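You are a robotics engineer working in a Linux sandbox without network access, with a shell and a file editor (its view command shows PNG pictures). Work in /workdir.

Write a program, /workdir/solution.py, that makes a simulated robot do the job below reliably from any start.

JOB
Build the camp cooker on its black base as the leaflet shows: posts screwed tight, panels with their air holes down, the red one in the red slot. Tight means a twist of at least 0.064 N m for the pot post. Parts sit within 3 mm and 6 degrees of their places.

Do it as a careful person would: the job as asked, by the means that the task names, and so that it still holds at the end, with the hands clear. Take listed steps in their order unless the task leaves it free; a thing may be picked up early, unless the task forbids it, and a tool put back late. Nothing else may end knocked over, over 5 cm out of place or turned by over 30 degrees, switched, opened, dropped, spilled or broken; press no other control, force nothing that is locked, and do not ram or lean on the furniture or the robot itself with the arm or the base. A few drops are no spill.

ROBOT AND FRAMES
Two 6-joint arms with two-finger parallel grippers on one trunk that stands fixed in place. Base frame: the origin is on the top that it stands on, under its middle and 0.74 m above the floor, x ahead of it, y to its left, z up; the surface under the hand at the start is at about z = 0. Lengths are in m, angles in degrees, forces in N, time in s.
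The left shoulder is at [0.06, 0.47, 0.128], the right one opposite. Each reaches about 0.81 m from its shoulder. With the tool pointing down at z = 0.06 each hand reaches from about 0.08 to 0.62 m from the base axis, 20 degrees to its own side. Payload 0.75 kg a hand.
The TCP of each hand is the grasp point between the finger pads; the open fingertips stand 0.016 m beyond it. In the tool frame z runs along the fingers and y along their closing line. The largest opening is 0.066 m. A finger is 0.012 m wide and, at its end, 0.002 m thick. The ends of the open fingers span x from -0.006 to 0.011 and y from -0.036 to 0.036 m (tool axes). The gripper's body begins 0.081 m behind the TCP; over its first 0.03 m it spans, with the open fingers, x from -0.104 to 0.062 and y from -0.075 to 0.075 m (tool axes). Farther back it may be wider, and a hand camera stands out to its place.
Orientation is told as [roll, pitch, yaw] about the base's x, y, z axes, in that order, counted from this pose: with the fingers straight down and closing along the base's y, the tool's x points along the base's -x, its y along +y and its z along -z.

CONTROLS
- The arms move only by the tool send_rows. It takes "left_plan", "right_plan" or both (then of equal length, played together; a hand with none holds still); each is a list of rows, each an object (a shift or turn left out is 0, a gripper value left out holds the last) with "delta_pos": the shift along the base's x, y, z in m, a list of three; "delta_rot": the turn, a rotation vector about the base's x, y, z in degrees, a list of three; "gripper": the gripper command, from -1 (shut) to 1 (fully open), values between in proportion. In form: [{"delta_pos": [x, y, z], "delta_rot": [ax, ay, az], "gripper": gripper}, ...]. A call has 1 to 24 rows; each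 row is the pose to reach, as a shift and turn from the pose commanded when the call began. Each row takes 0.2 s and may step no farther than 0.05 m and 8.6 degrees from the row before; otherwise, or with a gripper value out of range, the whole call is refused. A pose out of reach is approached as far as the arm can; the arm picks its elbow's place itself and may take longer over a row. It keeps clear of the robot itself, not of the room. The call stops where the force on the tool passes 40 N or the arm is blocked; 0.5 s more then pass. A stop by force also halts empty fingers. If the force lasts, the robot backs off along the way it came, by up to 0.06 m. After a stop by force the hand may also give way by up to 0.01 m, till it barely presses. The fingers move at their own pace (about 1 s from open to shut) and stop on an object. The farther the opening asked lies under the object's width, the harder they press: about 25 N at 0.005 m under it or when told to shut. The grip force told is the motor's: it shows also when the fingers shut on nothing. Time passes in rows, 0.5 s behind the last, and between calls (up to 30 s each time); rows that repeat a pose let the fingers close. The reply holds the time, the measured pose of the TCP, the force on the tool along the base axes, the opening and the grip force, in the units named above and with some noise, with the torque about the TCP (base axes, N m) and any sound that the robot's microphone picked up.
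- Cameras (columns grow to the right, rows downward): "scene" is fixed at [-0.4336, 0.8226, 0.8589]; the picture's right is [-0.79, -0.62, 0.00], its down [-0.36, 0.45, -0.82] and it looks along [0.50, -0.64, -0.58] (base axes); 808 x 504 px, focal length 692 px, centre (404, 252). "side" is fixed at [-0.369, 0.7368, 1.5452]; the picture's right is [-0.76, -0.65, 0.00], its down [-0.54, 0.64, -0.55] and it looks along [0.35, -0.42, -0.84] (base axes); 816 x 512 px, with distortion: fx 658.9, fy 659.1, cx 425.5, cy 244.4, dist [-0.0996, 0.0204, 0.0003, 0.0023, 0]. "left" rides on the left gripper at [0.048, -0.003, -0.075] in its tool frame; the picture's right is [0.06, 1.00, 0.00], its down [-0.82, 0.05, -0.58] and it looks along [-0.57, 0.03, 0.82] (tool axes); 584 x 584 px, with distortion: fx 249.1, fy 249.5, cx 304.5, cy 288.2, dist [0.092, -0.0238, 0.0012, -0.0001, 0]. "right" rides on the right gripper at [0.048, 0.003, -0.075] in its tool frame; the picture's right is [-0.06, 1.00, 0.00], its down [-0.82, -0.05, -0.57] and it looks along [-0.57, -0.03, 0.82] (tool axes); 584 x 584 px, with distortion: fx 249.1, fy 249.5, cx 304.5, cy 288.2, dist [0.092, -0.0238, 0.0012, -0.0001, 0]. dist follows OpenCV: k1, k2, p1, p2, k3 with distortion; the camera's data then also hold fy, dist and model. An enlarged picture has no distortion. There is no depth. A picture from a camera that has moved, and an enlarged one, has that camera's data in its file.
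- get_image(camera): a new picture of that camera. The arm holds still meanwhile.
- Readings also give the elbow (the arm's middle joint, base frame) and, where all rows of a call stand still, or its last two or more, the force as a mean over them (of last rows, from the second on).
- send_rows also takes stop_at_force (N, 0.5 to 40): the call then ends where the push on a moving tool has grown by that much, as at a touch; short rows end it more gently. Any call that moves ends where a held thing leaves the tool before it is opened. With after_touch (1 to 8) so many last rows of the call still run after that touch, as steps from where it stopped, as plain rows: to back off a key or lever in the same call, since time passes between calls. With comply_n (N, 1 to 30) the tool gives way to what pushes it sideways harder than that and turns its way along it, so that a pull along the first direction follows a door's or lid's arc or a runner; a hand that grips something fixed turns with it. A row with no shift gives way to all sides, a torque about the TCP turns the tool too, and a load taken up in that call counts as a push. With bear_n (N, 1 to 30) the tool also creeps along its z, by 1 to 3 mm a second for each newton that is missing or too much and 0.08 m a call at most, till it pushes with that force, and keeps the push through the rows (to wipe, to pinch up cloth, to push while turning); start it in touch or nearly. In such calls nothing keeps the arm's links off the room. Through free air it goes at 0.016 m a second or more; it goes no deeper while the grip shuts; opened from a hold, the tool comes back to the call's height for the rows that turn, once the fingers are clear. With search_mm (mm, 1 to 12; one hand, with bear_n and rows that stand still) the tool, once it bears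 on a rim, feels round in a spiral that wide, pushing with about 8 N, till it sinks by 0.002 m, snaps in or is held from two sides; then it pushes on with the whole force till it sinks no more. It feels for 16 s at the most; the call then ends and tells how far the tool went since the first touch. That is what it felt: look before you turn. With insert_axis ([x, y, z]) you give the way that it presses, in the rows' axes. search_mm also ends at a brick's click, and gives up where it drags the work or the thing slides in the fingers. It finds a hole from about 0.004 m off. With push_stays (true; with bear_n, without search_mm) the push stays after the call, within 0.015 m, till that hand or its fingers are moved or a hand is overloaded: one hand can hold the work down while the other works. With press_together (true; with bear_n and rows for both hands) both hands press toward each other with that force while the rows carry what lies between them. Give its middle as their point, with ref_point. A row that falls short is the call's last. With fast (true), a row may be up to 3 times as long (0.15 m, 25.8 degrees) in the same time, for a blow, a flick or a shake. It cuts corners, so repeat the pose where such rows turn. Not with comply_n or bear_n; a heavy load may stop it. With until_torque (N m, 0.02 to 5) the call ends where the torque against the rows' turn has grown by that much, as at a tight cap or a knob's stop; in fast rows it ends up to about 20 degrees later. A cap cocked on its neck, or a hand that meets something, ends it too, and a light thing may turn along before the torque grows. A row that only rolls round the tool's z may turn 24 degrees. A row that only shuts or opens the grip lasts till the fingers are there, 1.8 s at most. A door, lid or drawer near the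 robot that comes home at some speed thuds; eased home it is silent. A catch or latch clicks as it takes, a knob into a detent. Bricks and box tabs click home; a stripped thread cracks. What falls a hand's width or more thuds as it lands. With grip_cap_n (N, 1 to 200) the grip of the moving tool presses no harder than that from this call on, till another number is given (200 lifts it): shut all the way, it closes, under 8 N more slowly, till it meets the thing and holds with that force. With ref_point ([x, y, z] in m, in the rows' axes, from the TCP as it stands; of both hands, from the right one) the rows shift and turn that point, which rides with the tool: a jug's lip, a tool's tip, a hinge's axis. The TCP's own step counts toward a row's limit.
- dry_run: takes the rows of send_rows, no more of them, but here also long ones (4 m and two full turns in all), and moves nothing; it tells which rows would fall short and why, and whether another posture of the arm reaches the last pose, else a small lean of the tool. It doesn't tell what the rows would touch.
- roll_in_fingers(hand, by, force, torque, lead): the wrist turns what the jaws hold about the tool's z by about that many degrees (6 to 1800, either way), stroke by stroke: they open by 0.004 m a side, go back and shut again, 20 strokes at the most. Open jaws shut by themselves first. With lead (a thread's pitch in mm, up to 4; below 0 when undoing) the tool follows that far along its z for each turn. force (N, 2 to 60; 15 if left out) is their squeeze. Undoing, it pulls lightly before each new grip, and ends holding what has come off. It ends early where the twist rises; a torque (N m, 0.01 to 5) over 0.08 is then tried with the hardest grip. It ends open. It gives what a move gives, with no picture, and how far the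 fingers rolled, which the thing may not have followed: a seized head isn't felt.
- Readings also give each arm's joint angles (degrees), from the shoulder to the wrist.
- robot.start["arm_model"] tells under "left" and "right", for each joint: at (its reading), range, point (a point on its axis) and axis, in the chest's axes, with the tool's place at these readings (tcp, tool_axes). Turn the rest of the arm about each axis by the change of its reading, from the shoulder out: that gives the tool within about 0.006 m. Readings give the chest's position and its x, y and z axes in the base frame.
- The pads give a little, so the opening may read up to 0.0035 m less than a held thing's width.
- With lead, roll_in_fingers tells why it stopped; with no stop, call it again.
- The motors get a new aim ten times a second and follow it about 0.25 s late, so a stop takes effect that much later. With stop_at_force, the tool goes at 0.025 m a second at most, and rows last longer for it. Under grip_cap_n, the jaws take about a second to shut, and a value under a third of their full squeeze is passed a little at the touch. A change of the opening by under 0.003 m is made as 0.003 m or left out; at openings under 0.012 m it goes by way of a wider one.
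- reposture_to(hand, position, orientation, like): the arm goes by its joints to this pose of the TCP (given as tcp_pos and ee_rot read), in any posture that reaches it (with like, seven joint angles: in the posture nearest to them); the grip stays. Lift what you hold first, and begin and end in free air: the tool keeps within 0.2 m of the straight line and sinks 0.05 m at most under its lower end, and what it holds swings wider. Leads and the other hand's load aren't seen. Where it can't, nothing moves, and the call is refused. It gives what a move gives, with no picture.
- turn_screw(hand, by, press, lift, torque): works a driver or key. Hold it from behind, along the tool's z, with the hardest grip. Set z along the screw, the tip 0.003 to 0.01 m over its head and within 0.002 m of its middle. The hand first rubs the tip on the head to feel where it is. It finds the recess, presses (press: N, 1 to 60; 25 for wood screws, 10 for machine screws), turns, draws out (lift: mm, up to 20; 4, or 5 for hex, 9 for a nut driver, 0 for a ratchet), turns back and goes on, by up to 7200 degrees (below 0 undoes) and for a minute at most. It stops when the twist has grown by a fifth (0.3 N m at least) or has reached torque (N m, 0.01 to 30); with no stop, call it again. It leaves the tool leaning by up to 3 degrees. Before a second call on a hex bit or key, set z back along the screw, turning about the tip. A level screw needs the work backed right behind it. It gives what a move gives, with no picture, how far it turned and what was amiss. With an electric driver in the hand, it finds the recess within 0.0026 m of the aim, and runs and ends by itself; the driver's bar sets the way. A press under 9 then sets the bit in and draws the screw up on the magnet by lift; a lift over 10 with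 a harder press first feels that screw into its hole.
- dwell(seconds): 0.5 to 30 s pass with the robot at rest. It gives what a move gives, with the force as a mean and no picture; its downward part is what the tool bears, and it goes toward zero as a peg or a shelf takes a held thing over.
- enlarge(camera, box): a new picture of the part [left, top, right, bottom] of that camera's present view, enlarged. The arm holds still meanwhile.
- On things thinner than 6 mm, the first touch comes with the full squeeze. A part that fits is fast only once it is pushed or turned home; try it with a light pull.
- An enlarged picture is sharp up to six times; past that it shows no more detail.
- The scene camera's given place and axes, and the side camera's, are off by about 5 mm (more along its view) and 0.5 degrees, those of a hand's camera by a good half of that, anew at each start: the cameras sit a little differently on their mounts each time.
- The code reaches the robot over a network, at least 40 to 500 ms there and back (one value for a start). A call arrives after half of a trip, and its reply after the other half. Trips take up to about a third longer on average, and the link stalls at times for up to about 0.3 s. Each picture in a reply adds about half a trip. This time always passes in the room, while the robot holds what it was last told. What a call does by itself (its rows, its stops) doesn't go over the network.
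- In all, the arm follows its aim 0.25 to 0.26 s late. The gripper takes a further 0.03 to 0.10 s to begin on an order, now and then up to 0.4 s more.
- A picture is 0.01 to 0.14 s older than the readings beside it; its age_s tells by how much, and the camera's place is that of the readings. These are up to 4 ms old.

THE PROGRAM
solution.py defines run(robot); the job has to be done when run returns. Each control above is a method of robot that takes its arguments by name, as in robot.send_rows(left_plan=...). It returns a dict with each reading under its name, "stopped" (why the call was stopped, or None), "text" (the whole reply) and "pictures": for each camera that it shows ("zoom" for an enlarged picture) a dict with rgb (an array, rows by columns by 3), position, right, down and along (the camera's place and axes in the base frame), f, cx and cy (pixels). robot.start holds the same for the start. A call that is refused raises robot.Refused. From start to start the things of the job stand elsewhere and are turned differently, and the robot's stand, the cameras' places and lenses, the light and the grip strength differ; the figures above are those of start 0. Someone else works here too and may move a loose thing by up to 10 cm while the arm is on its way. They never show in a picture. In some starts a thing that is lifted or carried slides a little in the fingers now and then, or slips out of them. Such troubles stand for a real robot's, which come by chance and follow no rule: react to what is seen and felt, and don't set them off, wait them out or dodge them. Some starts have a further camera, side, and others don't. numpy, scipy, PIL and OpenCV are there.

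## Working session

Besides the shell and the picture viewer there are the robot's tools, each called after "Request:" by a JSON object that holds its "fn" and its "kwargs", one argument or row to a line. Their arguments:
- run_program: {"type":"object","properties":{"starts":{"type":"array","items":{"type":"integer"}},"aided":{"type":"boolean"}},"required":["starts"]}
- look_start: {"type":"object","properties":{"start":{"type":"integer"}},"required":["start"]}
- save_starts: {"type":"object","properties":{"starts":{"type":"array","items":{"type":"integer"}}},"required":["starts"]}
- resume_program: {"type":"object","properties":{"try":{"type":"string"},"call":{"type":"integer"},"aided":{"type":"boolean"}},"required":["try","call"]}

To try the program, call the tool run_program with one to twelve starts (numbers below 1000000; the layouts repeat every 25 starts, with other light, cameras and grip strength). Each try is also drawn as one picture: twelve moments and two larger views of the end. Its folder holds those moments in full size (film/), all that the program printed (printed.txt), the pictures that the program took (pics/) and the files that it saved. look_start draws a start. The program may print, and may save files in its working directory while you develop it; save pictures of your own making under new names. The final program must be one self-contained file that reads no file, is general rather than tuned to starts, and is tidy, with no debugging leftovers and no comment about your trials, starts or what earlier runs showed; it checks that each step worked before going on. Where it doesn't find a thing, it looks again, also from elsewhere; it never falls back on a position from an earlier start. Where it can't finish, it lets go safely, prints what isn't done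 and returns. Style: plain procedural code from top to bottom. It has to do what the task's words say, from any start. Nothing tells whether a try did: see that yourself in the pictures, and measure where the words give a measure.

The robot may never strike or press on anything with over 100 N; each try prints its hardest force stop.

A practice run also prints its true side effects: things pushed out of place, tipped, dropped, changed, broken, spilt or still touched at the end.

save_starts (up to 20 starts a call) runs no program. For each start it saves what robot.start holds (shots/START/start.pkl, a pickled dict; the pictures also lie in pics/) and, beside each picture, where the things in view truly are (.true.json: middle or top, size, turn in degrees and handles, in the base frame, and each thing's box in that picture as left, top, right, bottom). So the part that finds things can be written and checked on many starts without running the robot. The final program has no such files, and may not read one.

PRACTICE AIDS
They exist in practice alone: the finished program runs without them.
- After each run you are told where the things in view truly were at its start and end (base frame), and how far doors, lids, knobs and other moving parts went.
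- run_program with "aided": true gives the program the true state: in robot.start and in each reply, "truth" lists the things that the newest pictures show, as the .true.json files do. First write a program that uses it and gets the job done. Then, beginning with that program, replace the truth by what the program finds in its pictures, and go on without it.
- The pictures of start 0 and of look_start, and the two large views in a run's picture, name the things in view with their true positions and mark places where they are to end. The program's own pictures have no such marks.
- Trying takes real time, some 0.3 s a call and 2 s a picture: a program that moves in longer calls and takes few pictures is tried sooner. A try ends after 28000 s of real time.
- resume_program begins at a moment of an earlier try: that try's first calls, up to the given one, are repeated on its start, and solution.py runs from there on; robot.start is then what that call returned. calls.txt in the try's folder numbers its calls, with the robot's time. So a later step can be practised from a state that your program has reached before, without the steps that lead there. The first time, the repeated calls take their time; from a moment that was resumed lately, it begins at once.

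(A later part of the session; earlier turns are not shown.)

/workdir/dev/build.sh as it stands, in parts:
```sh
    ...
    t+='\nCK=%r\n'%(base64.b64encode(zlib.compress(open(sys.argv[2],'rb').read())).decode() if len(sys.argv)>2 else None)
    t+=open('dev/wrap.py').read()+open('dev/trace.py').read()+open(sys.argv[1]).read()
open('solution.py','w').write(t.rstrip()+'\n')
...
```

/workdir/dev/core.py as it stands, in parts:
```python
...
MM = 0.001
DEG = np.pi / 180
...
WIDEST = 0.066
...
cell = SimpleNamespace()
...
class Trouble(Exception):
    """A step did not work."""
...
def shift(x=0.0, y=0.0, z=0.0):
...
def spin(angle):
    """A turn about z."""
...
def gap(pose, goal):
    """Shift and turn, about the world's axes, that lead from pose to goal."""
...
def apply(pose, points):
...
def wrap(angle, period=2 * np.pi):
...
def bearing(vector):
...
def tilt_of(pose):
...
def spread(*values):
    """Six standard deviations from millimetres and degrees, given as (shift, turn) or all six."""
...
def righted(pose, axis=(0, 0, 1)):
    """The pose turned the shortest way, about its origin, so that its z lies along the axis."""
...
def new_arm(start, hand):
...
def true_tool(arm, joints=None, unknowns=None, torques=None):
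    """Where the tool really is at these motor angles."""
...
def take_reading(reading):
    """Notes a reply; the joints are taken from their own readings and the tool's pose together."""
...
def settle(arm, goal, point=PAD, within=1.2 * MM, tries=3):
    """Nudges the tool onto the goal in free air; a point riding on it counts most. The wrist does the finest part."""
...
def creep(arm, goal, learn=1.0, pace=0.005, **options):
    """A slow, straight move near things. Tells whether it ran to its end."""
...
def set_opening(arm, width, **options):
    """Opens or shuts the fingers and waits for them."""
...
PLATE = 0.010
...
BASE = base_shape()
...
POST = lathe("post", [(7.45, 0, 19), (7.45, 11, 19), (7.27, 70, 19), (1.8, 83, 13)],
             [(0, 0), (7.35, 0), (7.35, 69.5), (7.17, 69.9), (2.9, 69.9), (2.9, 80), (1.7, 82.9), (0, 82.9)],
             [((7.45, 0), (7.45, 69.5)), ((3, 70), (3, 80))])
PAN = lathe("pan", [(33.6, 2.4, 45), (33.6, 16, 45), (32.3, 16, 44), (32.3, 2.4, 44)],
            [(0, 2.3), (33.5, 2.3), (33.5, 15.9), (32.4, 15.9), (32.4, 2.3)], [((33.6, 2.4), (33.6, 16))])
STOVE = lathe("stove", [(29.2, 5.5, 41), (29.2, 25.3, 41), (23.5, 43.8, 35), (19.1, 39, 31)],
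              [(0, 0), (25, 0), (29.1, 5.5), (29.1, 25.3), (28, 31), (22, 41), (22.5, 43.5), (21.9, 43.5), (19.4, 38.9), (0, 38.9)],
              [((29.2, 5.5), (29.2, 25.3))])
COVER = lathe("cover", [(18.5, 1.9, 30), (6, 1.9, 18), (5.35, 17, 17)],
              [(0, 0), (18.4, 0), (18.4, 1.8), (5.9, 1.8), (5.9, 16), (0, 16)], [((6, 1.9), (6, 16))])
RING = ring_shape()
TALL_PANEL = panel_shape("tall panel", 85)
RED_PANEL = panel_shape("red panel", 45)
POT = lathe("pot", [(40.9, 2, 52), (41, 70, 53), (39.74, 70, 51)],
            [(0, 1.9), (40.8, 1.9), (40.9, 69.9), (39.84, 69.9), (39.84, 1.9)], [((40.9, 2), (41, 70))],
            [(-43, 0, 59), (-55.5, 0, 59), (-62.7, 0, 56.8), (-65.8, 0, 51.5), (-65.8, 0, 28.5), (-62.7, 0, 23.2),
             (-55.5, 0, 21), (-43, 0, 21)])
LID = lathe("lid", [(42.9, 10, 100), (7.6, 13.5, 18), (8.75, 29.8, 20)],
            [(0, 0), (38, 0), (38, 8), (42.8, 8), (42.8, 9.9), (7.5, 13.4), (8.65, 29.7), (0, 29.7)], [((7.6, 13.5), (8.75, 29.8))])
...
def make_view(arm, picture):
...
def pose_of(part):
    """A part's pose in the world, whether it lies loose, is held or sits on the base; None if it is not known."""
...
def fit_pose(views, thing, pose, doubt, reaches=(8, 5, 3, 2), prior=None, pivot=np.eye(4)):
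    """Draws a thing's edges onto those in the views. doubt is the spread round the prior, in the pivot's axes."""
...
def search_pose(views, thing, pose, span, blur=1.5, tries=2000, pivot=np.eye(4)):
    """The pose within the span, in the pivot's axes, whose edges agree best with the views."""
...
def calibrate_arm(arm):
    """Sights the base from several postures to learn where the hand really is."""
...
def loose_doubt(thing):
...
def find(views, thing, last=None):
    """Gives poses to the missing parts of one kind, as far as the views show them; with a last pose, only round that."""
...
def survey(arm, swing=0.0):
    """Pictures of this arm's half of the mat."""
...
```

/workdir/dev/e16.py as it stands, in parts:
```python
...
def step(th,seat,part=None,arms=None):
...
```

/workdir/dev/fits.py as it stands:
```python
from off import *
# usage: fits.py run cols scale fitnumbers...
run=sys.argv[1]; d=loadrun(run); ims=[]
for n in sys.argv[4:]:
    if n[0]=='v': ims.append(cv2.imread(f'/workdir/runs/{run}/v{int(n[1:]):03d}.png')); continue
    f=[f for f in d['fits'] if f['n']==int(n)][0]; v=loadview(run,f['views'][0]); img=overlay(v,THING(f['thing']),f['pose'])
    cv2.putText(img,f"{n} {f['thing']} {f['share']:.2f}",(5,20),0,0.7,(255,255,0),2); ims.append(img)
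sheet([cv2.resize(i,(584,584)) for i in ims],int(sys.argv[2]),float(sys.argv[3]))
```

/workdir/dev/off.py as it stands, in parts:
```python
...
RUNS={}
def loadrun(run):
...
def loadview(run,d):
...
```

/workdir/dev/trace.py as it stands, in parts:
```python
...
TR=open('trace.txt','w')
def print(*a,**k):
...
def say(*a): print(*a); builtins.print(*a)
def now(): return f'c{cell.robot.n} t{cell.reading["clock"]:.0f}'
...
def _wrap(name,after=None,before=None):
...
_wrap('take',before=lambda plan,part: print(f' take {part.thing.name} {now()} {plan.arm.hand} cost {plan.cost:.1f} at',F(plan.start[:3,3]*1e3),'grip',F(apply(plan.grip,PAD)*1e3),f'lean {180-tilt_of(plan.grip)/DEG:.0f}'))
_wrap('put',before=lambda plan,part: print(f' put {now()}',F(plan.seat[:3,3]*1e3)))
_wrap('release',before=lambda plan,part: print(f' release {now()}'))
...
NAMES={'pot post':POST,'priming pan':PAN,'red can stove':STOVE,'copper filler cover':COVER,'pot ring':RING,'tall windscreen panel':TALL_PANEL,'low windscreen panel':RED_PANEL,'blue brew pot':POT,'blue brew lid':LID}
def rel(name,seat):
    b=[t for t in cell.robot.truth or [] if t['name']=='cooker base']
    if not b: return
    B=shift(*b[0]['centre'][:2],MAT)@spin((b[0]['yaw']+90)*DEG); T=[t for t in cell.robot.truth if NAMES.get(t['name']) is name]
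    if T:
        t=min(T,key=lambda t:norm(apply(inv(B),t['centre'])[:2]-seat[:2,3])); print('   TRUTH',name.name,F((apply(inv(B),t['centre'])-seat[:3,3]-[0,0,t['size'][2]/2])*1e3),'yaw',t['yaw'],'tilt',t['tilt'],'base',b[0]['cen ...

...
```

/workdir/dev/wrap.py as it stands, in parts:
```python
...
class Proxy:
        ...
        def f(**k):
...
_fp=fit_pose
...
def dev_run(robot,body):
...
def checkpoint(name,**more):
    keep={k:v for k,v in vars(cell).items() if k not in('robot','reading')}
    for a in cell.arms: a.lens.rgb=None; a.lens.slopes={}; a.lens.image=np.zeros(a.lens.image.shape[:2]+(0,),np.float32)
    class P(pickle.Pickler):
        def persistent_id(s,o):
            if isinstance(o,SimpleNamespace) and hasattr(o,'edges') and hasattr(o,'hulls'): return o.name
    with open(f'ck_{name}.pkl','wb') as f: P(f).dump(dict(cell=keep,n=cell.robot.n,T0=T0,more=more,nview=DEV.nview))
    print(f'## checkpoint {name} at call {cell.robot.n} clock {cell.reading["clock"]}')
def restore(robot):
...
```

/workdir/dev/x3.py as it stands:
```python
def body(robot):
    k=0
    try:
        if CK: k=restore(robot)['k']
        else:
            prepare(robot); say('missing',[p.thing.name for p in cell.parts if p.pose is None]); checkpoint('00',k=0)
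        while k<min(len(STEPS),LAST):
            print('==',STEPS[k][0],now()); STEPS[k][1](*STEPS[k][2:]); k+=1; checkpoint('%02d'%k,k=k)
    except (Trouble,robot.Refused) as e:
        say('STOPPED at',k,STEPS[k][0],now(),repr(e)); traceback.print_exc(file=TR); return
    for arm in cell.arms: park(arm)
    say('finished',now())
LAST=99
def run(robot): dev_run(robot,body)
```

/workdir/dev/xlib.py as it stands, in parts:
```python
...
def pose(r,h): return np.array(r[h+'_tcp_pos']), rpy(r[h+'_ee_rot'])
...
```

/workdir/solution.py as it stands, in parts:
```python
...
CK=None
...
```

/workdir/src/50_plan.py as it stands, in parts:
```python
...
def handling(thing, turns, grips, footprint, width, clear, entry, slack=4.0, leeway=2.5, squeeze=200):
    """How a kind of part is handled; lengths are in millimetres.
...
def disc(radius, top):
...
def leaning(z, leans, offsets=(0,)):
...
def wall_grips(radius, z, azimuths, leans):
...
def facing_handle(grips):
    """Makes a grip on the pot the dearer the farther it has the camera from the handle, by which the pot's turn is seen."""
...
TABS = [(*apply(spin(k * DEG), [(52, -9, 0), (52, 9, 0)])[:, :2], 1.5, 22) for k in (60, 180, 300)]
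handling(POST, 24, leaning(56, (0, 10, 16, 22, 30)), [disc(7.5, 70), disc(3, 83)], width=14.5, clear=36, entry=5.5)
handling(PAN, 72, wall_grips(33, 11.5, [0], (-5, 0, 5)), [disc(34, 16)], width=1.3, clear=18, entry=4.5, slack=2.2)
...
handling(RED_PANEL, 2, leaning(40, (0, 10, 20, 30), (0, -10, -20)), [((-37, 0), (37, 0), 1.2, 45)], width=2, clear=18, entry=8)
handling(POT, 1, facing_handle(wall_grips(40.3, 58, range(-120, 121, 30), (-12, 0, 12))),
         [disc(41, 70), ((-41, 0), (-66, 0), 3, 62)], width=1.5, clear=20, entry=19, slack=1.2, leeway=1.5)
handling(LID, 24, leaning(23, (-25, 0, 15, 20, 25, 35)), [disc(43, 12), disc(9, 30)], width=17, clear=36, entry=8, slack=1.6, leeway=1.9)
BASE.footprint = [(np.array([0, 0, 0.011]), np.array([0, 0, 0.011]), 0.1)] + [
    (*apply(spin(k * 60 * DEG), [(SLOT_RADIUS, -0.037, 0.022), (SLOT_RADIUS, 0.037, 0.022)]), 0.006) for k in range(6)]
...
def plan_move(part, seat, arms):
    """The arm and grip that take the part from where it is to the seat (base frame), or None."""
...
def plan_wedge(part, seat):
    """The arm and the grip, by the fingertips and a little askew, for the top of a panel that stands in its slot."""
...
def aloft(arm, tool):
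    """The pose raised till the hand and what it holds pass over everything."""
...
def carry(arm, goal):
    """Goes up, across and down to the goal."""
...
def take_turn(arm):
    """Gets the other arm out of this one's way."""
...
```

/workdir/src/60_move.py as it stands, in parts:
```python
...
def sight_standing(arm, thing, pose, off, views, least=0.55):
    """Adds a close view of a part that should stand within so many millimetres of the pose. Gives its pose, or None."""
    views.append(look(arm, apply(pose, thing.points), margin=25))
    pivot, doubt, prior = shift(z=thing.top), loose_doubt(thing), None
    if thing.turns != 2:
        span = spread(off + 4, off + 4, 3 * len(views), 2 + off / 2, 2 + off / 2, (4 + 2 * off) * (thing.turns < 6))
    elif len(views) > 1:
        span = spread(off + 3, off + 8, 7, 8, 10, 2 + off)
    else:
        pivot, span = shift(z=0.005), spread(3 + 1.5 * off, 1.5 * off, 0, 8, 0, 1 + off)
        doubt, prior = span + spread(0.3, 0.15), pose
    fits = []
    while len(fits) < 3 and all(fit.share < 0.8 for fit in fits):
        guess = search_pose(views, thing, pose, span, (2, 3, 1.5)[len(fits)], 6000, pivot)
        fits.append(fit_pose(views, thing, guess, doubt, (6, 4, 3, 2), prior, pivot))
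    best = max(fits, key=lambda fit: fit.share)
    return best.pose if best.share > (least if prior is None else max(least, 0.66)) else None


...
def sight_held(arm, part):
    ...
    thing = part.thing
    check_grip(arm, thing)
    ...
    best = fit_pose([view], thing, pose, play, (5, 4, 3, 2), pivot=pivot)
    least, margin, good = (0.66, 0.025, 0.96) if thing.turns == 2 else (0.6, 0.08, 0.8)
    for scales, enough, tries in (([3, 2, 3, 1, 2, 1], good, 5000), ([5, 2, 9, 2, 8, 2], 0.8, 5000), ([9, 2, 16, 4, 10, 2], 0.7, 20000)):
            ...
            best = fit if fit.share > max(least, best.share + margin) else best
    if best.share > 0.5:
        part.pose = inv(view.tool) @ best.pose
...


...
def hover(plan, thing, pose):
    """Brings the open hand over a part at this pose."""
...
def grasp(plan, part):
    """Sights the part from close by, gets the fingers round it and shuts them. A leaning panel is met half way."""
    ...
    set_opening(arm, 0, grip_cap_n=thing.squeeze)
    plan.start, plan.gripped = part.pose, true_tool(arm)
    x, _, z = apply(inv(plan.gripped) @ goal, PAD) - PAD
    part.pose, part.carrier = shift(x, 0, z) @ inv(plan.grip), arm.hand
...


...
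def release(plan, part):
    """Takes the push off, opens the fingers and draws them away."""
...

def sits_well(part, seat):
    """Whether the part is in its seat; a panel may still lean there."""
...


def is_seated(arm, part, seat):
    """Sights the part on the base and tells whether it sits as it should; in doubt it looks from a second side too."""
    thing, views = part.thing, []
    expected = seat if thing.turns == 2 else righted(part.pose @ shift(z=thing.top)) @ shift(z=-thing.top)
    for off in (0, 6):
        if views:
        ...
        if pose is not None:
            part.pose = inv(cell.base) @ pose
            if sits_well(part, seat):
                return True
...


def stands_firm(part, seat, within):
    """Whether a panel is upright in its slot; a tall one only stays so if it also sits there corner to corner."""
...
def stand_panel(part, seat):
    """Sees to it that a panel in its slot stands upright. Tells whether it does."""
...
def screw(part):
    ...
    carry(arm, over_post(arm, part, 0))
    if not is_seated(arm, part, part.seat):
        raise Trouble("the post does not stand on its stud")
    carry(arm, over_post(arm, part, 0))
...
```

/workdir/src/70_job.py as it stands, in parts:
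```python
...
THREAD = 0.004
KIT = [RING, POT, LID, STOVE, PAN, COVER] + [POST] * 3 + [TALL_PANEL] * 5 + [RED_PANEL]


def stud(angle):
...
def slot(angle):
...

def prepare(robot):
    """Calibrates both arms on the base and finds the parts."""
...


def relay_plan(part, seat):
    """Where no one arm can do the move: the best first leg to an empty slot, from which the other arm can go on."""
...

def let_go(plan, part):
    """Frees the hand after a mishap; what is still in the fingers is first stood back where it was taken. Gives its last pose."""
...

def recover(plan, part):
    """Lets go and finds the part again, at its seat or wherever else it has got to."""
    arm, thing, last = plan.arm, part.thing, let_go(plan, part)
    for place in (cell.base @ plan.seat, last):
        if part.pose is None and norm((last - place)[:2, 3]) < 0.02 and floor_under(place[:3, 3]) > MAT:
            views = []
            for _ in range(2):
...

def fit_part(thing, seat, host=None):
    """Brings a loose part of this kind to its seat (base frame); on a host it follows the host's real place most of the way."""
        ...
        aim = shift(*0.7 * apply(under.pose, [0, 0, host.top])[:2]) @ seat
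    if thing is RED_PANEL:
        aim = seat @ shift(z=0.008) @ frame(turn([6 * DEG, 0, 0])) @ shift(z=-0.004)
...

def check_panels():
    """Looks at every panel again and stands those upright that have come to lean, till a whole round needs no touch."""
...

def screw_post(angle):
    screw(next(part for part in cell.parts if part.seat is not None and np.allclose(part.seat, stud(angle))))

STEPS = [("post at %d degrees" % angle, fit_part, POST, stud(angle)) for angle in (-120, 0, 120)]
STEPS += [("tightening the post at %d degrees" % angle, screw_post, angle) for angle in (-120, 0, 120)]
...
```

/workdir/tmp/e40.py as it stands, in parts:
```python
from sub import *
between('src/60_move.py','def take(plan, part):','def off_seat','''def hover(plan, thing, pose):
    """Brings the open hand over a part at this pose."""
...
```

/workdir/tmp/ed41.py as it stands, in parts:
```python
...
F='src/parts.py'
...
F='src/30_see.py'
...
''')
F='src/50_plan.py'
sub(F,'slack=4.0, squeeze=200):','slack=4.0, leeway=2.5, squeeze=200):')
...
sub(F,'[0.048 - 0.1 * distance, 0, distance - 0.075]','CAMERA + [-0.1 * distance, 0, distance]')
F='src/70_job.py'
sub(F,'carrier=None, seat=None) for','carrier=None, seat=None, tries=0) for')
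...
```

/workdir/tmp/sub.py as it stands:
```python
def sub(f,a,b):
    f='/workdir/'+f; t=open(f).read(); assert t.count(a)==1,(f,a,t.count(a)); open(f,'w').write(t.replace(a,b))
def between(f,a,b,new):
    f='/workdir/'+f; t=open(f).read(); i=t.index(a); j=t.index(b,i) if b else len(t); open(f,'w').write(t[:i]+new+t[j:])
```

```bash
cd /workdir/tmp && cat > e41.py <<'E'
from sub import *
between('src/60_move.py','    least, margin, good = (0.66','    if best.share > 0.5:','''    margin, good = (0.025, 0.96) if thing.turns == 2 else (0.08, 0.85)
    for k, scales in enumerate(([3, 2, 3, 1, 2, 1], [5, 2, 9, 2, 8, 2], [9, 2, 16, 4, 10, 2])):
        if best.share < good - 0.05 * k:
            guess = search_pose([view], thing, pose, play * scales, 1.5, 5000 * 2 ** k, pivot)
            fit = fit_pose([view], thing, guess, play * scales, (4, 3, 2), pose, pivot)
            best = fit if fit.share > max(0.65 + 0.05 * k, best.share + margin) else best
''')
sub('src/50_plan.py','''BASE.footprint =''','''POT_BY_HANDLE = SimpleNamespace(**vars(POT))
handling(POT_BY_HANDLE, 1, leaning(55, (10, 20, 30), [-60]), POT_BARS, width=5.6, clear=24, entry=0)
BASE.footprint =''')
sub('src/50_plan.py','''handling(POT, 1, facing_handle(wall_grips(40.3, 58, range(-120, 121, 30), (-12, 0, 12))),
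         [disc(41, 70), ((-41, 0), (-66, 0), 3, 62)], width=1.5, clear=20, entry=19, slack=1.2, leeway=1.5)''','''handling(POT, 1, facing_handle(wall_grips(40.3, 58, range(-120, 121, 30), (-12, 0, 12))), POT_BARS, width=1.5, clear=20,
         entry=19, slack=1.2, leeway=1.5)''')
sub('src/50_plan.py','''handling(POST, 24,''','''POT_BARS = [disc(41, 70), ((-41, 0), (-66, 0), 3, 62)]
handling(POST, 24,''')
sub('src/60_move.py','''def sits_well(part, seat):''','''def slide(plan, part):
    """Slides a part back into its seat without lifting it."""
    grasp(plan, part)
    goal = cell.base @ plan.seat @ inv(part.pose)
    creep(plan.arm, goal, learn=0.5)
    settle(plan.arm, goal, part.pose[:3, 3], 0.8 * MM)
    release(plan, part)


def sits_well(part, seat):''')
sub('src/60_move.py','''    if not is_seated(arm, part, part.seat):
        raise Trouble("the post does not stand on its stud")''','''    if not (is_seated(arm, part, part.seat) or sits_well(part, shift(z=-THREAD) @ part.seat)):
        raise Trouble("the post does not stand on its stud")''')
between('src/70_job.py','def prepare(robot):','def relay_plan','''def start_up(robot):
    cell.robot, cell.base, cell.anchored, cell.views = robot, None, False, []
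    cell.parts = [SimpleNamespace(thing=thing, pose=None, carrier=None, seat=None, plan=None, tries=0) for thing in KIT]
    cell.left, cell.right = cell.arms = [new_arm(robot.start, hand) for hand in ("left", "right")]
    take_reading(robot.start)
    for arm in cell.arms:
        arm.lens = make_view(arm, robot.start["pictures"][arm.hand])


def prepare(hand):
    """Calibrates an arm on the base and has it look its half of the mat over."""
    arm = getattr(cell, hand)
    take_turn(arm)
    calibrate_arm(arm)
    cell.views += survey(arm)


def find_parts():
    for thing in {thing.name: thing for thing in KIT}.values():
        find(cell.views, thing)


''')
between('src/70_job.py','def let_go(plan, part):','def recover','''def let_go(arm):
    """Frees a hand after a mishap; what is still in its fingers is first stood back where it was taken."""
    for part in cell.parts:
        if part.carrier == arm.hand and arm.opening > 0.4 * MM:
            carry(arm, shift(z=0.03) @ part.plan.gripped)
            settle(arm, shift(z=0.03) @ part.plan.gripped)
            creep(arm, part.plan.gripped, learn=0)
            part.pose, part.carrier = part.plan.start, None
        elif part.carrier == arm.hand:
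            part.pose, part.carrier = pose_of(part), None
    set_opening(arm, min(WIDEST, arm.opening + 0.016))
    carry(arm, aloft(arm, true_tool(arm)))


''')
between('src/70_job.py','def recover','    for place in','''def recover(plan, part):
    """Lets go and finds the part again, at its seat or wherever else it has got to."""
    arm, thing = plan.arm, part.thing
    let_go(arm)
    last, part.pose, part.carrier = pose_of(part), None, None
''')
between('src/70_job.py','def fit_part','    if thing is RED_PANEL','''def fit_part(thing, seat):
    """Brings a loose part of this kind to its seat (base frame); on a host it follows the host's real place most of the way."""
    loose = [part for part in cell.parts if part.thing is thing and part.seat is None]
    part = min(loose, key=lambda part: np.inf if part.pose is None else norm(gap(pose_of(part), cell.base)[:2]))
    aim = seat
    for host in cell.parts:
        if host.thing.name == HOSTS.get(thing.name):
            aim = shift(*0.7 * apply(host.pose, [0, 0, host.thing.top])[:2]) @ seat
''')
between('src/70_job.py','def check_panels','def screw_post','''def inspect(part):
    """Looks at a fitted part again and puts it right if it has shifted. Tells whether it needed no touch."""
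    part.thing, part.tries = POT_BY_HANDLE if part.thing is POT else part.thing, 9
    thing, seat = part.thing, part.seat
    plan = plan_wedge(part, seat) if thing.turns == 2 else plan_move(part, seat, cell.arms)
    if plan is None:
        raise Trouble("no hand can reach the %s" % thing.name)
    hover(plan, thing, cell.base @ plan.seat)
    seated = is_seated(plan.arm, part, seat)
    if seated and (thing.turns != 2 or stands_firm(part, seat, 2.8 * MM)):
        return True
    if thing is POT_BY_HANDLE:
        plan.start = pose_of(part)
        slide(plan, part)
    elif not (seated and stand_panel(part, seat)):
        part.seat = None
        fit_part(thing, seat)
    return False


def check_work(*names):
    """Inspects the parts of these kinds in turn, till a whole round needs no touch."""
    parts, untouched = [part for name in names for part in cell.parts if part.thing.name == name], 0
    for part in parts * 8:
        untouched = untouched + 1 if inspect(part) else 0
        if untouched == len(parts):
            return
    raise Trouble("the parts do not stay in their seats")


''')
between('src/70_job.py','STEPS = [("post at',None,'''STEPS = [("calibrating the %s arm" % hand, prepare, hand) for hand in ("right", "left")] + [("finding the parts", find_parts)]
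STEPS += [("post at %d degrees" % angle, fit_part, POST, stud(angle)) for angle in (-120, 0, 120)]
STEPS += [("tightening the post at %d degrees" % angle, screw_post, angle) for angle in (-120, 0, 120)]
STEPS += [("pan", fit_part, PAN, shift(z=PLATE)),
          ("stove", fit_part, STOVE, shift(z=PLATE + 0.0024)),
          ("cover", fit_part, COVER, shift(z=PLATE + 0.0424)),
          ("ring", fit_part, RING, shift(z=PLATE + 0.07))]
STEPS += [("tall panel at %d degrees" % angle, fit_part, TALL_PANEL, slot(angle)) for angle in (-60, -120, 0, 60, 120)]
STEPS += [("red panel", fit_part, RED_PANEL, slot(180)),
          ("standing the panels upright", check_work, "tall panel", "red panel"),
          ("pot", fit_part, POT, shift(z=PLATE + 0.074) @ spin(90 * DEG)),
          ("lid", fit_part, LID, shift(z=PLATE + 0.1368)),
          ("the last check", check_work, "pot", "lid", "tall panel", "red panel")]


def attempt(name, action, *arguments):
    """Runs one step and tells whether it worked."""
    try:
        action(*arguments)
    except (Trouble, cell.robot.Refused) as trouble:
        print("%s: %s" % (name, trouble))
        return False
    return True


def run(robot):
    start_up(robot)
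    steps, failures = list(STEPS), 0
    while steps and failures < 4:
        if attempt(*steps[0]):
            steps.pop(0)
            continue
        failures += 1
        for arm in cell.arms:
            attempt("letting go", let_go, arm)
    for arm in cell.arms:
        attempt("drawing the hand back", park, arm)
    print("Not done: %s." % ", ".join(step[0] for step in steps) if steps else "The cooker is built.")
''')
sub('src/70_job.py','''[TALL_PANEL] * 5 + [RED_PANEL]
''','''[TALL_PANEL] * 5 + [RED_PANEL]
HOSTS = {"stove": "pan", "cover": "stove", "lid": "pot"}
''')
sub('src/60_move.py','''    plan.start, plan.gripped = part.pose, true_tool(arm)
''','''    part.plan, plan.start, plan.gripped = plan, part.pose, true_tool(arm)
''')
E
python3 e41.py && cd .. && sed -n 1,200p src/70_job.py | sed -n 50,125p
```

```text
    return min(options, key=lambda option: option[0])[1]


def let_go(arm):
    """Frees a hand after a mishap; what is still in its fingers is first stood back where it was taken."""
    for part in cell.parts:
        if part.carrier == arm.hand and arm.opening > 0.4 * MM:
            carry(arm, shift(z=0.03) @ part.plan.gripped)
            settle(arm, shift(z=0.03) @ part.plan.gripped)
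            creep(arm, part.plan.gripped, learn=0)
            part.pose, part.carrier = part.plan.start, None
        elif part.carrier == arm.hand:
            part.pose, part.carrier = pose_of(part), None
    set_opening(arm, min(WIDEST, arm.opening + 0.016))
    carry(arm, aloft(arm, true_tool(arm)))


def recover(plan, part):
    """Lets go and finds the part again, at its seat or wherever else it has got to."""
    arm, thing = plan.arm, part.thing
    let_go(arm)
    last, part.pose, part.carrier = pose_of(part), None, None
    for place in (cell.base @ plan.seat, last):
        if part.pose is None and norm((last - place)[:2, 3]) < 0.02 and floor_under(place[:3, 3]) > MAT:
            views = []
            for _ in range(2):
                step_aside(arm, apply(place, [0, 0, thing.top]))
                sight_base(arm)
                pose = sight_standing(arm, thing, place, 8, views, 0.7)
            if pose is not None:
                part.pose, part.carrier = inv(cell.base) @ pose, "base"
    if part.pose is None:
        look_for(part, last)


def fit_part(thing, seat):
    """Brings a loose part of this kind to its seat (base frame); on a host it follows the host's real place most of the way."""
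    loose = [part for part in cell.parts if part.thing is thing and part.seat is None]
    part = min(loose, key=lambda part: np.inf if part.pose is None else norm(gap(pose_of(part), cell.base)[:2]))
    aim = seat
    for host in cell.parts:
        if host.thing.name == HOSTS.get(thing.name):
            aim = shift(*0.7 * apply(host.pose, [0, 0, host.thing.top])[:2]) @ seat
    if thing is RED_PANEL:
        aim = seat @ shift(z=0.008) @ frame(turn([6 * DEG, 0, 0])) @ shift(z=-0.004)
    if part.pose is None:
        look_for(part)
    for part.tries in range(9):
        direct = plan_move(part, aim, cell.arms)
        plan = direct or relay_plan(part, aim)
        try:
            take(plan, part)
            put(plan, part)
            release(plan, part)
            is_seated(plan.arm, part, seat if direct else plan.seat)
        except Trouble as trouble:
            print(trouble)
            recover(plan, part)
        if part.carrier == "base" and sits_well(part, seat) and (thing.turns != 2 or stand_panel(part, seat)):
            part.seat = seat
            return
    raise Trouble("the %s would not stay in its seat" % thing.name)


def inspect(part):
    """Looks at a fitted part again and puts it right if it has shifted. Tells whether it needed no touch."""
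    part.thing, part.tries = POT_BY_HANDLE if part.thing is POT else part.thing, 9
    thing, seat = part.thing, part.seat
    plan = plan_wedge(part, seat) if thing.turns == 2 else plan_move(part, seat, cell.arms)
    if plan is None:
        raise Trouble("no hand can reach the %s" % thing.name)
    hover(plan, thing, cell.base @ plan.seat)
    seated = is_seated(plan.arm, part, seat)
    if seated and (thing.turns != 2 or stands_firm(part, seat, 2.8 * MM)):
        return True
    if thing is POT_BY_HANDLE:
```

```bash
cd /workdir/tmp && cat > e42.py <<'E'
from sub import *
sub('src/70_job.py','''            carry(arm, shift(z=0.03) @ part.plan.gripped)
            settle(arm, shift(z=0.03) @ part.plan.gripped)
            creep(arm, part.plan.gripped, learn=0)
''','''            if norm(gap(true_tool(arm), part.plan.gripped)[:3]) > 0.01:
                carry(arm, shift(z=0.03) @ part.plan.gripped)
                settle(arm, shift(z=0.03) @ part.plan.gripped)
            creep(arm, part.plan.gripped, learn=0)
''')
between('src/70_job.py','def fit_part','    if thing is RED_PANEL','''def seat_part(part, seat):
    """Brings a part to its seat (base frame); on a host it follows the host's real place most of the way."""
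    thing, aim = part.thing, seat
    for host in cell.parts:
        if host.thing.name == HOSTS.get(thing.name):
            aim = shift(*0.7 * apply(inv(cell.base) @ pose_of(host), [0, 0, host.thing.top])[:2]) @ seat
''')
sub('src/70_job.py','''def inspect(part):''','''def fit_part(thing, seat):
    """Seats the nearest loose part of this kind."""
    loose = [part for part in cell.parts if part.thing is thing and part.seat is None]
    seat_part(min(loose, key=lambda part: np.inf if part.pose is None else norm(gap(pose_of(part), cell.base)[:2])), seat)


def inspect(part):''')
sub('src/70_job.py','''    thing, seat = part.thing, part.seat
    plan = plan_wedge''','''    thing, seat = part.thing, part.seat
    if part.pose is None:
        seat_part(part, seat)
    plan = plan_wedge''')
sub('src/70_job.py','''        part.seat = None
        fit_part(thing, seat)
''','''        seat_part(part, seat)
''')
sub('src/60_move.py','''    thing, views = part.thing, []
    expected = seat if thing.turns == 2 else righted(part.pose @ shift(z=thing.top)) @ shift(z=-thing.top)
''','''    thing, views, top = part.thing, [], shift(z=part.thing.top)
    expected = seat if thing.turns == 2 else righted(inv(cell.base) @ pose_of(part) @ top) @ inv(top)
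''')
sub('src/60_move.py','''            part.pose = inv(cell.base) @ pose
            if sits_well(part, seat):''','''            part.pose, part.carrier = inv(cell.base) @ pose, "base"
            if sits_well(part, seat):''')
sub('dev/wrap.py',"if k not in('robot','reading')","if k not in('robot','reading','views')")
sub('dev/trace.py',"_wrap('put',","_wrap('slide',before=lambda plan,part: say(f' slide {part.thing.name} {now()} {plan.arm.hand} cost {plan.cost:.1f} lean {180-tilt_of(plan.grip)/DEG:.0f}'))\n_wrap('put',")
sub('dev/trace.py',"NAMES.get(t['name']) is name]","getattr(NAMES.get(t['name']),'name',0)==name.name]")
open('/workdir/dev/x3.py','w').write('''ALL=list(STEPS); _attempt=attempt; _run=run
def attempt(name,action,*a):
    print('==',name,now())
    def act(*a):
        try: action(*a)
        except Exception as e: say('FAILED',name,now(),repr(e)); traceback.print_exc(file=TR); raise
    ok=_attempt(name,act,*a); k=[s[0] for s in ALL].index(name)+1 if name in [s[0] for s in ALL] else 0
    if ok and k==3 and any(p.pose is None for p in cell.parts): say('missing',[p.thing.name for p in cell.parts if p.pose is None])
    if ok and k>=3: checkpoint('%02d'%k,step=k)
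    if ok and k==len(ALL): say('finished',now())
    return ok
def body(robot):
    if CK:
        m=restore(robot); k=m['step'] if 'step' in m else min(m['k']+3,len(ALL)-1); STEPS[:]=ALL[k:]; globals()['start_up']=lambda robot: None
    _run(robot)
def run(robot): dev_run(robot,body)
''')
E
python3 e42.py && cd .. && dev/build.sh dev/x3.py runs/034_start149/ck_20.pkl && grep "checkpoint 20" runs/034_start149/trace.txt
```

```text
## checkpoint 20 at call 823 clock 1478.6
```

Request:
{"fn": "resume_program", "kwargs": {
  "try": "034_start149",
  "call": 823,
  "aided": true
}}

```text
start 149: the program ran to its end; ended at 1581 s after 44 calls; force stops 0; side effects: none; picture: runs/035_start149/film.png
truly, at the start (base frame, m): priming pan middle [0.17, -0.159, 0.014], turned -172.0 degrees; red can stove middle [0.43, -0.22, 0.032], turned -90.0 degrees; copper filler cover middle [0.346, -0.259, 0.018], turned 82.0 degrees; pot ring middle [0.203, -0.331, 0.02], turned 121.0 degrees; blue brew pot middle [0.41, -0.359, 0.044], turned -90.0 degrees; blue brew lid middle [0.21, 0.346, 0.024], turned -167.0 degrees; low windscreen panel middle [0.4, 0.1, 0.032], turned 0.0 degrees; tall windscreen panel middle [0.4, 0.148, 0.052], turned 0.0 degrees; tall windscreen panel middle [0.4, 0.193, 0.052], turned 0.0 degrees; tall windscreen panel middle [0.4, 0.238, 0.052], turned 0.0 degrees; tall windscreen panel middle [0.4, 0.283, 0.052], turned 0.0 degrees; tall windscreen panel middle [0.4, 0.328, 0.052], turned 0.0 degrees; pot post middle [0.265, 0.095, 0.051], turned -90.0 degrees; pot post middle [0.265, 0.15, 0.051], turned -90.0 degrees; pot post middle [0.265, 0.205, 0.051], turned -90.0 degrees; cooker base middle [0.335, -0.055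, 0.02], turned -90.0 degrees
truly, at the end (base frame, m): priming pan middle [0.336, -0.056, 0.027], turned 150.0 degrees; red can stove middle [0.337, -0.055, 0.044], turned -121.0 degrees; copper filler cover middle [0.338, -0.054, 0.07], turned 141.0 degrees; pot ring middle [0.336, -0.055, 0.1], turned 29.0 degrees; blue brew pot middle [0.334, -0.071, 0.128], turned -98.0 degrees; blue brew lid middle [0.335, -0.057, 0.171], turned -17.0 degrees; low windscreen panel middle [0.258, -0.054, 0.042], turned -90.0 degrees; tall windscreen panel middle [0.375, -0.123, 0.062], turned -150.0 degrees; tall windscreen panel middle [0.297, -0.123, 0.062], turned -30.0 degrees; tall windscreen panel middle [0.414, -0.056, 0.062], turned -90.0 degrees; tall windscreen panel middle [0.376, 0.012, 0.062], turned -30.0 degrees; tall windscreen panel middle [0.298, 0.013, 0.062], turned -150.0 degrees; pot post middle [0.312, -0.096, 0.061], turned -124.0 degrees; pot post middle [0.383, -0.056, 0.061], turned -59.0 degrees; pot post middle [0.313, -0.014, 0.061], turned -120.0 degrees; cooker base middle [0.336, -0.055, 0.02], turned -90.0 degrees
finished c864 t1572
```

```bash
cd /workdir && head -14 runs/035_start149/trace.txt | cut -c1-200; n=$(grep -m1 " pot share" runs/035_start149/trace.txt | sed 's/ *fit\([0-9]*\).*/\1/'); python3 dev/fits.py 035_start149 2 1.0 $n $((n-1))
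```

```text
== the last check c823 t1479
   grip   c826 t1487 24 -> 22.4 0.1N
      fit1 c828 v[272] base share 0.88 n 121 at [339.93 -50.88   9.05] tilt 0.0 d [-0.02  0.11  0.16 -0.01 -0.02  0.05]
      fit2 c829 v[273] pot share 0.57 n 56 at [339.22 -52.04  92.5 ] tilt 1.8 d [ 0.16 -0.14  1.21  1.24 -0.68  0.38]
      fit3 c829 v[273] pot share 0.58 n 54 at [339.26 -52.25  92.14] tilt 1.5 d [ 0.37 -0.74  1.33  0.27 -0.63  0.2 ]
      fit4 c829 v[273] pot share 0.59 n 55 at [339.24 -52.23  92.1 ] tilt 1.5 d [ 0.22  0.07  0.96  0.87 -0.67  0.22]
   off_seat beside 1.7 above -1.0 tilt 1.5
 seated True c829 t1492
   TRUTH pot [-2.0 -16.0 0.0] yaw -98.0 tilt 0 base [0.336, -0.055, 0.02] -90.0 panels [0, 0, 0, 0, 0, 0]
   grip   c830 t1495 36 -> 36.5 0.0N
      fit5 c832 v[274] base share 0.97 n 62 at [339.96 -50.59   9.01] tilt 0.0 d [ 0.02 -0.08 -0.17 -0.01  0.01 -0.01]
      fit6 c833 v[275] lid share 0.92 n 117 at [339.45 -51.93 155.09] tilt 0.2 d [-0.24 -0.07  0.33  0.13  0.46  0.  ]
   off_seat beside 1.5 above -0.7 tilt 0.2
 seated True c833 t1498
```

View /workdir/tmp/m.png

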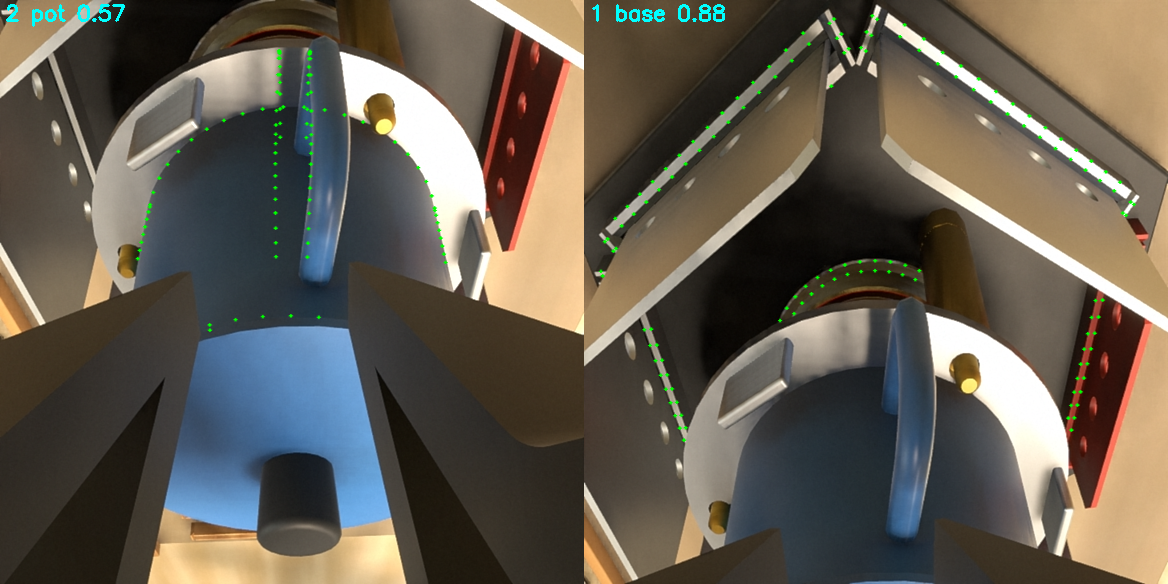

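```bash
cd /workdir/tmp && cat > e43.py <<'E'
from sub import *
sub('src/60_move.py','''        span = spread(off + 4, off + 4, 3 * len(views), 2 + off / 2, 2 + off / 2, (4 + 2 * off) * (thing.turns < 6))
''','''        yaw = {1: 18 + off, 3: 4 + 2 * off}.get(thing.turns, 0)
        span = spread(off + 4, off + 4, 3 * len(views), 2 + off / 2, 2 + off / 2, yaw)
''')
E
python3 e43.py && cd .. && dev/build.sh dev/x3.py && cat > tmp/potchk.py <<'E'
import sys,glob; sys.path.insert(0,'/workdir/dev')
from off import *
def test(run,f,n=4):
    v=loadview(run,f['views'][0]); core.look=lambda *a,**k: v
    pose=[p.pose for p in cell.parts if p.thing.name=='pot'][0]
    out=[]; _fp=core.fit_pose; sh=[]
    def fp(*a,**k):
        r=_fp(*a,**k); sh.append(r.share); return r
    core.fit_pose=fp
    for k in range(n):
        sh.clear(); P=sight_standing(None,POT,pose,0,[])
        out.append('None' if P is None else f'{max(sh):.2f}/{len(sh)} yaw {bearing(P[:3,0])/DEG:.1f} {apply(inv(cell.base)@P,[0,0,0.07])[:2]*1e3}')
    core.fit_pose=_fp
    print(run,f['n'],f"{f['share']:.2f} yaw {bearing(f['pose'][:3,0])/DEG:.1f}",out)
d=loadrun('035_start149'); test('035_start149',d['fits'][1],8)
for p in sorted(glob.glob('/workdir/runs/034_start*/log.pkl')):
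    run=p.split('/')[-2]; F=[f for f in loadrun(run)['fits'] if f['thing']=='pot' and len(f['views'])==1 and f['pose'][2,3]>0.08 and np.allclose(f['doubt'],loose_doubt(POT))]
    if F: test(run,F[-1],3)
    RUNS.clear()
E
python3 tmp/potchk.py
```

```text
035_start149 2 0.57 yaw 86.7 ['0.78/3 yaw 82.7 [-0.41 -2.05]', '0.81/1 yaw 82.6 [-0.36 -2.4 ]', '0.81/2 yaw 82.8 [-1.02 -2.11]', '0.80/3 yaw 82.5 [-0.27 -2.51]', '0.78/3 yaw 82.7 [-0.4  -2.05]', '0.77/3 yaw 82.7 [-0.41 -2.05]', '0.78/3 yaw 82.7 [-0.39 -2.01]', '0.81/2 yaw 82.5 [-0.26 -2.44]']
034_start139 310 0.81 yaw 89.3 ['0.81/1 yaw 89.3 [-0.44  1.04]', '0.81/1 yaw 89.3 [-0.43  1.04]', '0.81/1 yaw 89.3 [-0.44  1.04]']
034_start142 310 0.85 yaw 87.4 ['0.83/2 yaw 87.4 [-0.23 -0.85]', '0.86/1 yaw 87.8 [-0.23 -0.86]', '0.86/1 yaw 87.8 [-0.23 -0.86]']
034_start143 338 0.83 yaw 88.1 ['0.83/1 yaw 88.1 [-0.11  0.18]', '0.83/1 yaw 88.1 [-0.11  0.18]', '0.83/1 yaw 88.1 [-0.11  0.18]']
034_start144 374 0.83 yaw 90.7 ['0.84/1 yaw 90.2 [0.06 0.55]', '0.84/1 yaw 90.2 [0.06 0.55]', '0.83/1 yaw 90.2 [0.06 0.55]']
034_start146 336 0.80 yaw 90.3 ['0.81/1 yaw 90.3 [ 0.69 -0.93]', '0.82/2 yaw 90.3 [ 0.69 -0.93]', '0.81/1 yaw 90.3 [ 0.69 -0.93]']
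034_start147 419 0.86 yaw 89.5 ['0.85/1 yaw 89.1 [0.13 0.02]', '0.84/1 yaw 89.1 [0.13 0.02]', '0.86/1 yaw 89.5 [0.13 0.02]']
034_start148 312 0.77 yaw 90.2 ['0.76/3 yaw 90.2 [1.09 0.81]', '0.77/3 yaw 90.2 [1.09 0.81]', '0.77/3 yaw 89.8 [1.13 0.81]']
034_start149 343 0.78 yaw 90.3 ['0.81/1 yaw 90.1 [ 0.35 -0.61]', '0.79/3 yaw 90.3 [ 0.37 -0.61]', '0.78/3 yaw 90.3 [ 0.37 -0.61]']
034_start152 330 0.82 yaw 90.8 ['0.83/1 yaw 90.8 [ 0.71 -0.49]', '0.71/3 yaw 91.2 [ 0.54 -0.33]', '0.83/3 yaw 91.0 [ 0.73 -0.49]']
034_start158 326 0.89 yaw 90.5 ['0.88/1 yaw 90.6 [ 0.12 -0.65]', '0.89/1 yaw 90.6 [ 0.12 -0.65]', '0.89/1 yaw 90.5 [ 0.12 -0.65]']
```

```bash
cd /workdir && dev/build.sh dev/x3.py runs/034_start149/ck_20.pkl
```

```text
(no output)
```

Request:
{"fn": "resume_program", "kwargs": {
  "try": "034_start149",
  "call": 823,
  "aided": true
}}

```text
start 149: the program ran to its end; ended at 1625 s after 67 calls; force stops 0; side effects: none; picture: runs/036_start149/film.png
truly, at the start (base frame, m): priming pan middle [0.17, -0.159, 0.014], turned -172.0 degrees; red can stove middle [0.43, -0.22, 0.032], turned -90.0 degrees; copper filler cover middle [0.346, -0.259, 0.018], turned 82.0 degrees; pot ring middle [0.203, -0.331, 0.02], turned 121.0 degrees; blue brew pot middle [0.41, -0.359, 0.044], turned -90.0 degrees; blue brew lid middle [0.21, 0.346, 0.024], turned -167.0 degrees; low windscreen panel middle [0.4, 0.1, 0.032], turned 0.0 degrees; tall windscreen panel middle [0.4, 0.148, 0.052], turned 0.0 degrees; tall windscreen panel middle [0.4, 0.193, 0.052], turned 0.0 degrees; tall windscreen panel middle [0.4, 0.238, 0.052], turned 0.0 degrees; tall windscreen panel middle [0.4, 0.283, 0.052], turned 0.0 degrees; tall windscreen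 panel middle [0.4, 0.328, 0.052], turned 0.0 degrees; pot post middle [0.265, 0.095, 0.051], turned -90.0 degrees; pot post middle [0.265, 0.15, 0.051], turned -90.0 degrees; pot post middle [0.265, 0.205, 0.051], turned -90.0 degrees; cooker base middle [0.335, -0.055, 0.02], turned -90.0 degrees
truly, at the end (base frame, m): priming pan middle [0.336, -0.056, 0.027], turned 150.0 degrees; red can stove middle [0.337, -0.055, 0.044], turned -121.0 degrees; pot ring middle [0.336, -0.055, 0.1], turned 29.0 degrees; blue brew pot middle [0.337, -0.071, 0.128], turned -90.0 degrees; blue brew lid middle [0.337, -0.056, 0.171], turned -9.0 degrees; low windscreen panel middle [0.258, -0.054, 0.042], turned -90.0 degrees; tall windscreen panel middle [0.375, -0.123, 0.062], turned -150.0 degrees; tall windscreen panel middle [0.297, -0.123, 0.062], turned -30.0 degrees; tall windscreen panel middle [0.414, -0.056, 0.062], turned -90.0 degrees; tall windscreen panel middle [0.376, 0.012, 0.062], turned -30.0 degrees; tall windscreen panel middle [0.298, 0.013, 0.062], turned -150.0 degrees; pot post middle [0.312, -0.096, 0.061], turned -124.0 degrees; pot post middle [0.383, -0.056, 0.061], turned -59.0 degrees; pot post middle [0.313, -0.014, 0.061], turned -120.0 degrees; cooker base middle [0.336, -0.055, 0.02], turned -90.0 degrees; green camp t-shirt middle [0.596, -0.485, 0.035], its own corners (two of the hem, then the upper outer ends) [[0.677, -0.489, 0.002], [0.601, -0.508, 0.001], [0.58, -0.386, 0.001], [0.657, -0.558, 0.003]], the middle of its top edge [0.504, -0.432, 0.002], 17% lying open
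 slide pot c833 t1500 right cost 9.7 lean 20
finished c888 t1618
```

```bash
cd /workdir && head -42 runs/036_start149/trace.txt | cut -c1-170
```

```text
== the last check c823 t1479
   grip   c826 t1488 24 -> 22.4 0.2N
      fit1 c828 v[272] base share 0.86 n 119 at [339.98 -51.     9.05] tilt 0.0 d [-0.05  0.1   0.26 -0.02 -0.03  0.04]
      fit2 c829 v[273] pot share 0.75 n 70 at [339.76 -52.61  92.94] tilt 0.4 d [ 0.09  0.94 -0.42  1.33 -0.08 -0.2 ]
      fit3 c829 v[273] pot share 0.80 n 74 at [339.84 -52.65  93.04] tilt 0.7 d [-0.28  0.48  0.8   1.5   0.01  0.24]
      fit4 c829 v[273] pot share 0.75 n 70 at [339.76 -52.64  93.03] tilt 0.5 d [ 0.36  1.73 -2.61  1.04 -1.36  0.55]
   off_seat beside 2.4 above -0.0 tilt 0.7
      fit5 c832 v[274] base share 0.91 n 59 at [340.02 -50.91   9.04] tilt 0.0 d [-0.14 -0.18  0.32 -0.    0.01 -0.08]
      fit6 c833 v[273, 275] pot share 0.79 n 113 at [339.67 -52.27  92.22] tilt 0.6 d [ 0.01  0.18  0.49  0.04  0.2  -0.11]
      fit7 c833 v[273, 275] pot share 0.79 n 108 at [339.73 -52.56  92.29] tilt 0.3 d [-0.62  0.13  1.7   1.52  0.71  0.15]
      fit8 c833 v[273, 275] pot share 0.79 n 107 at [339.73 -52.56  92.32] tilt 0.3 d [-0.22 -0.03 -0.14  0.07  0.24  0.1 ]
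   off_seat beside 2.1 above -0.8 tilt 0.6
 seated False c833 t1500
   TRUTH pot [-2.0 -16.0 0.0] yaw -98.0 tilt 0 base [0.336, -0.055, 0.02] -90.0 panels [0, 0, 0, 0, 0, 0]
 slide pot c833 t1500 right cost 9.7 lean 20
   grip   c834 t1502 24 -> 22.4 0.0N
      fit9 c837 v[276] pot share 0.82 n 74 at [339.67 -52.62  92.77] tilt 0.2 d [-0.5  -0.51  0.38  0.11 -0.07  0.53]
   creep  c838 t1513 off [-0.5 1.2 -0.6 0.1 0.1 0.3] z 157.7 F [1.1 0.3 0.8]
   settle c839 t1514 off [0.5 -0.5 0.0 0.1 0.2 -0.3] z 158.3 F [2.0 1.2 -0.1]
   grip   c840 t1516 0 -> 5.4 25.1N
   creep  c841 t1517 off [-2.4 0.7 -0.3 0.2 0.1 0.1] z 158.3 F [-2.9 -2.2 1.0]
   settle c844 t1521 off [1.0 0.6 -0.3 0.1 0.0 -0.1] z 158.2 F [-1.9 -0.2 -0.1]
 release c844 t1521
   creep  c845 t1522 off [0.1 -1.1 -0.7 -0.2 0.1 0.0] z 158.5 F [-1.2 -0.5 -0.5]
   grip   c846 t1523 18 -> 17.3 0.1N
   creep  c847 t1526 off [-0.1 -2.2 -1.3 -0.1 0.2 -0.1] z 191.4 F [1.0 -0.1 -2.2]
   grip   c848 t1528 36 -> 36.2 0.0N
      fit10 c850 v[277] base share 0.90 n 53 at [340.1  -50.99   9.25] tilt 0.0 d [-0.05 -0.21 -0.11 -0.   -0.   -0.03]
      fit11 c851 v[278] lid share 0.92 n 119 at [340.86 -51.39 155.23] tilt 0.1 d [ 0.06 -0.07  0.07 -0.26 -0.63 -0.  ]
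   off_seat beside 0.8 above -0.8 tilt 0.1
 seated True c851 t1531
   TRUTH lid [1.0 -1.0 0.2] yaw -9.0 tilt 0 base [0.336, -0.055, 0.02] -90.0 panels [0, 0, 0, 0, 0, 0]
 plan_wedge c851 t1531 left cost 10.6 pad [0.0 0.0 83.0] axis [1.7 -15.9] room [7.9 8.4]
   grip   c853 t1537 22 -> 22.1 0.1N
      fit12 c855 v[279] base share 0.93 n 107 at [339.82 -50.86   9.14] tilt 0.0 d [ 0.07 -0.05  0.24  0.03 -0.03  0.16]
      fit13 c856 v[280] tall panel share 0.97 n 86 at [378.85  16.72  19.35] tilt 0.1 d [ 0.33 -0.13  0.2  -0.01 -0.08  0.58]
   off_seat beside 0.3 above 0.2 tilt 0.1
 seated True c856 t1543
   TRUTH tall panel [1.0 -0.5 0.5] yaw -30.0 tilt 0 base [0.336, -0.055, 0.02] -90.0 panels [0, 0, 0, 0, 0, 0]
   firm True c856 t1543 lean -0.0 yaw 0.58
 plan_wedge c856 t1543 right cost 10.6 pad [-20.0 0.0 83.0] axis [30.5 -5.0] room [9.7 9.9]
   grip   c858 t1552 22 -> 22.4 0.0N
```

```bash
cd /workdir && dev/build.sh dev/x3.py
```

```text
(no output)
```

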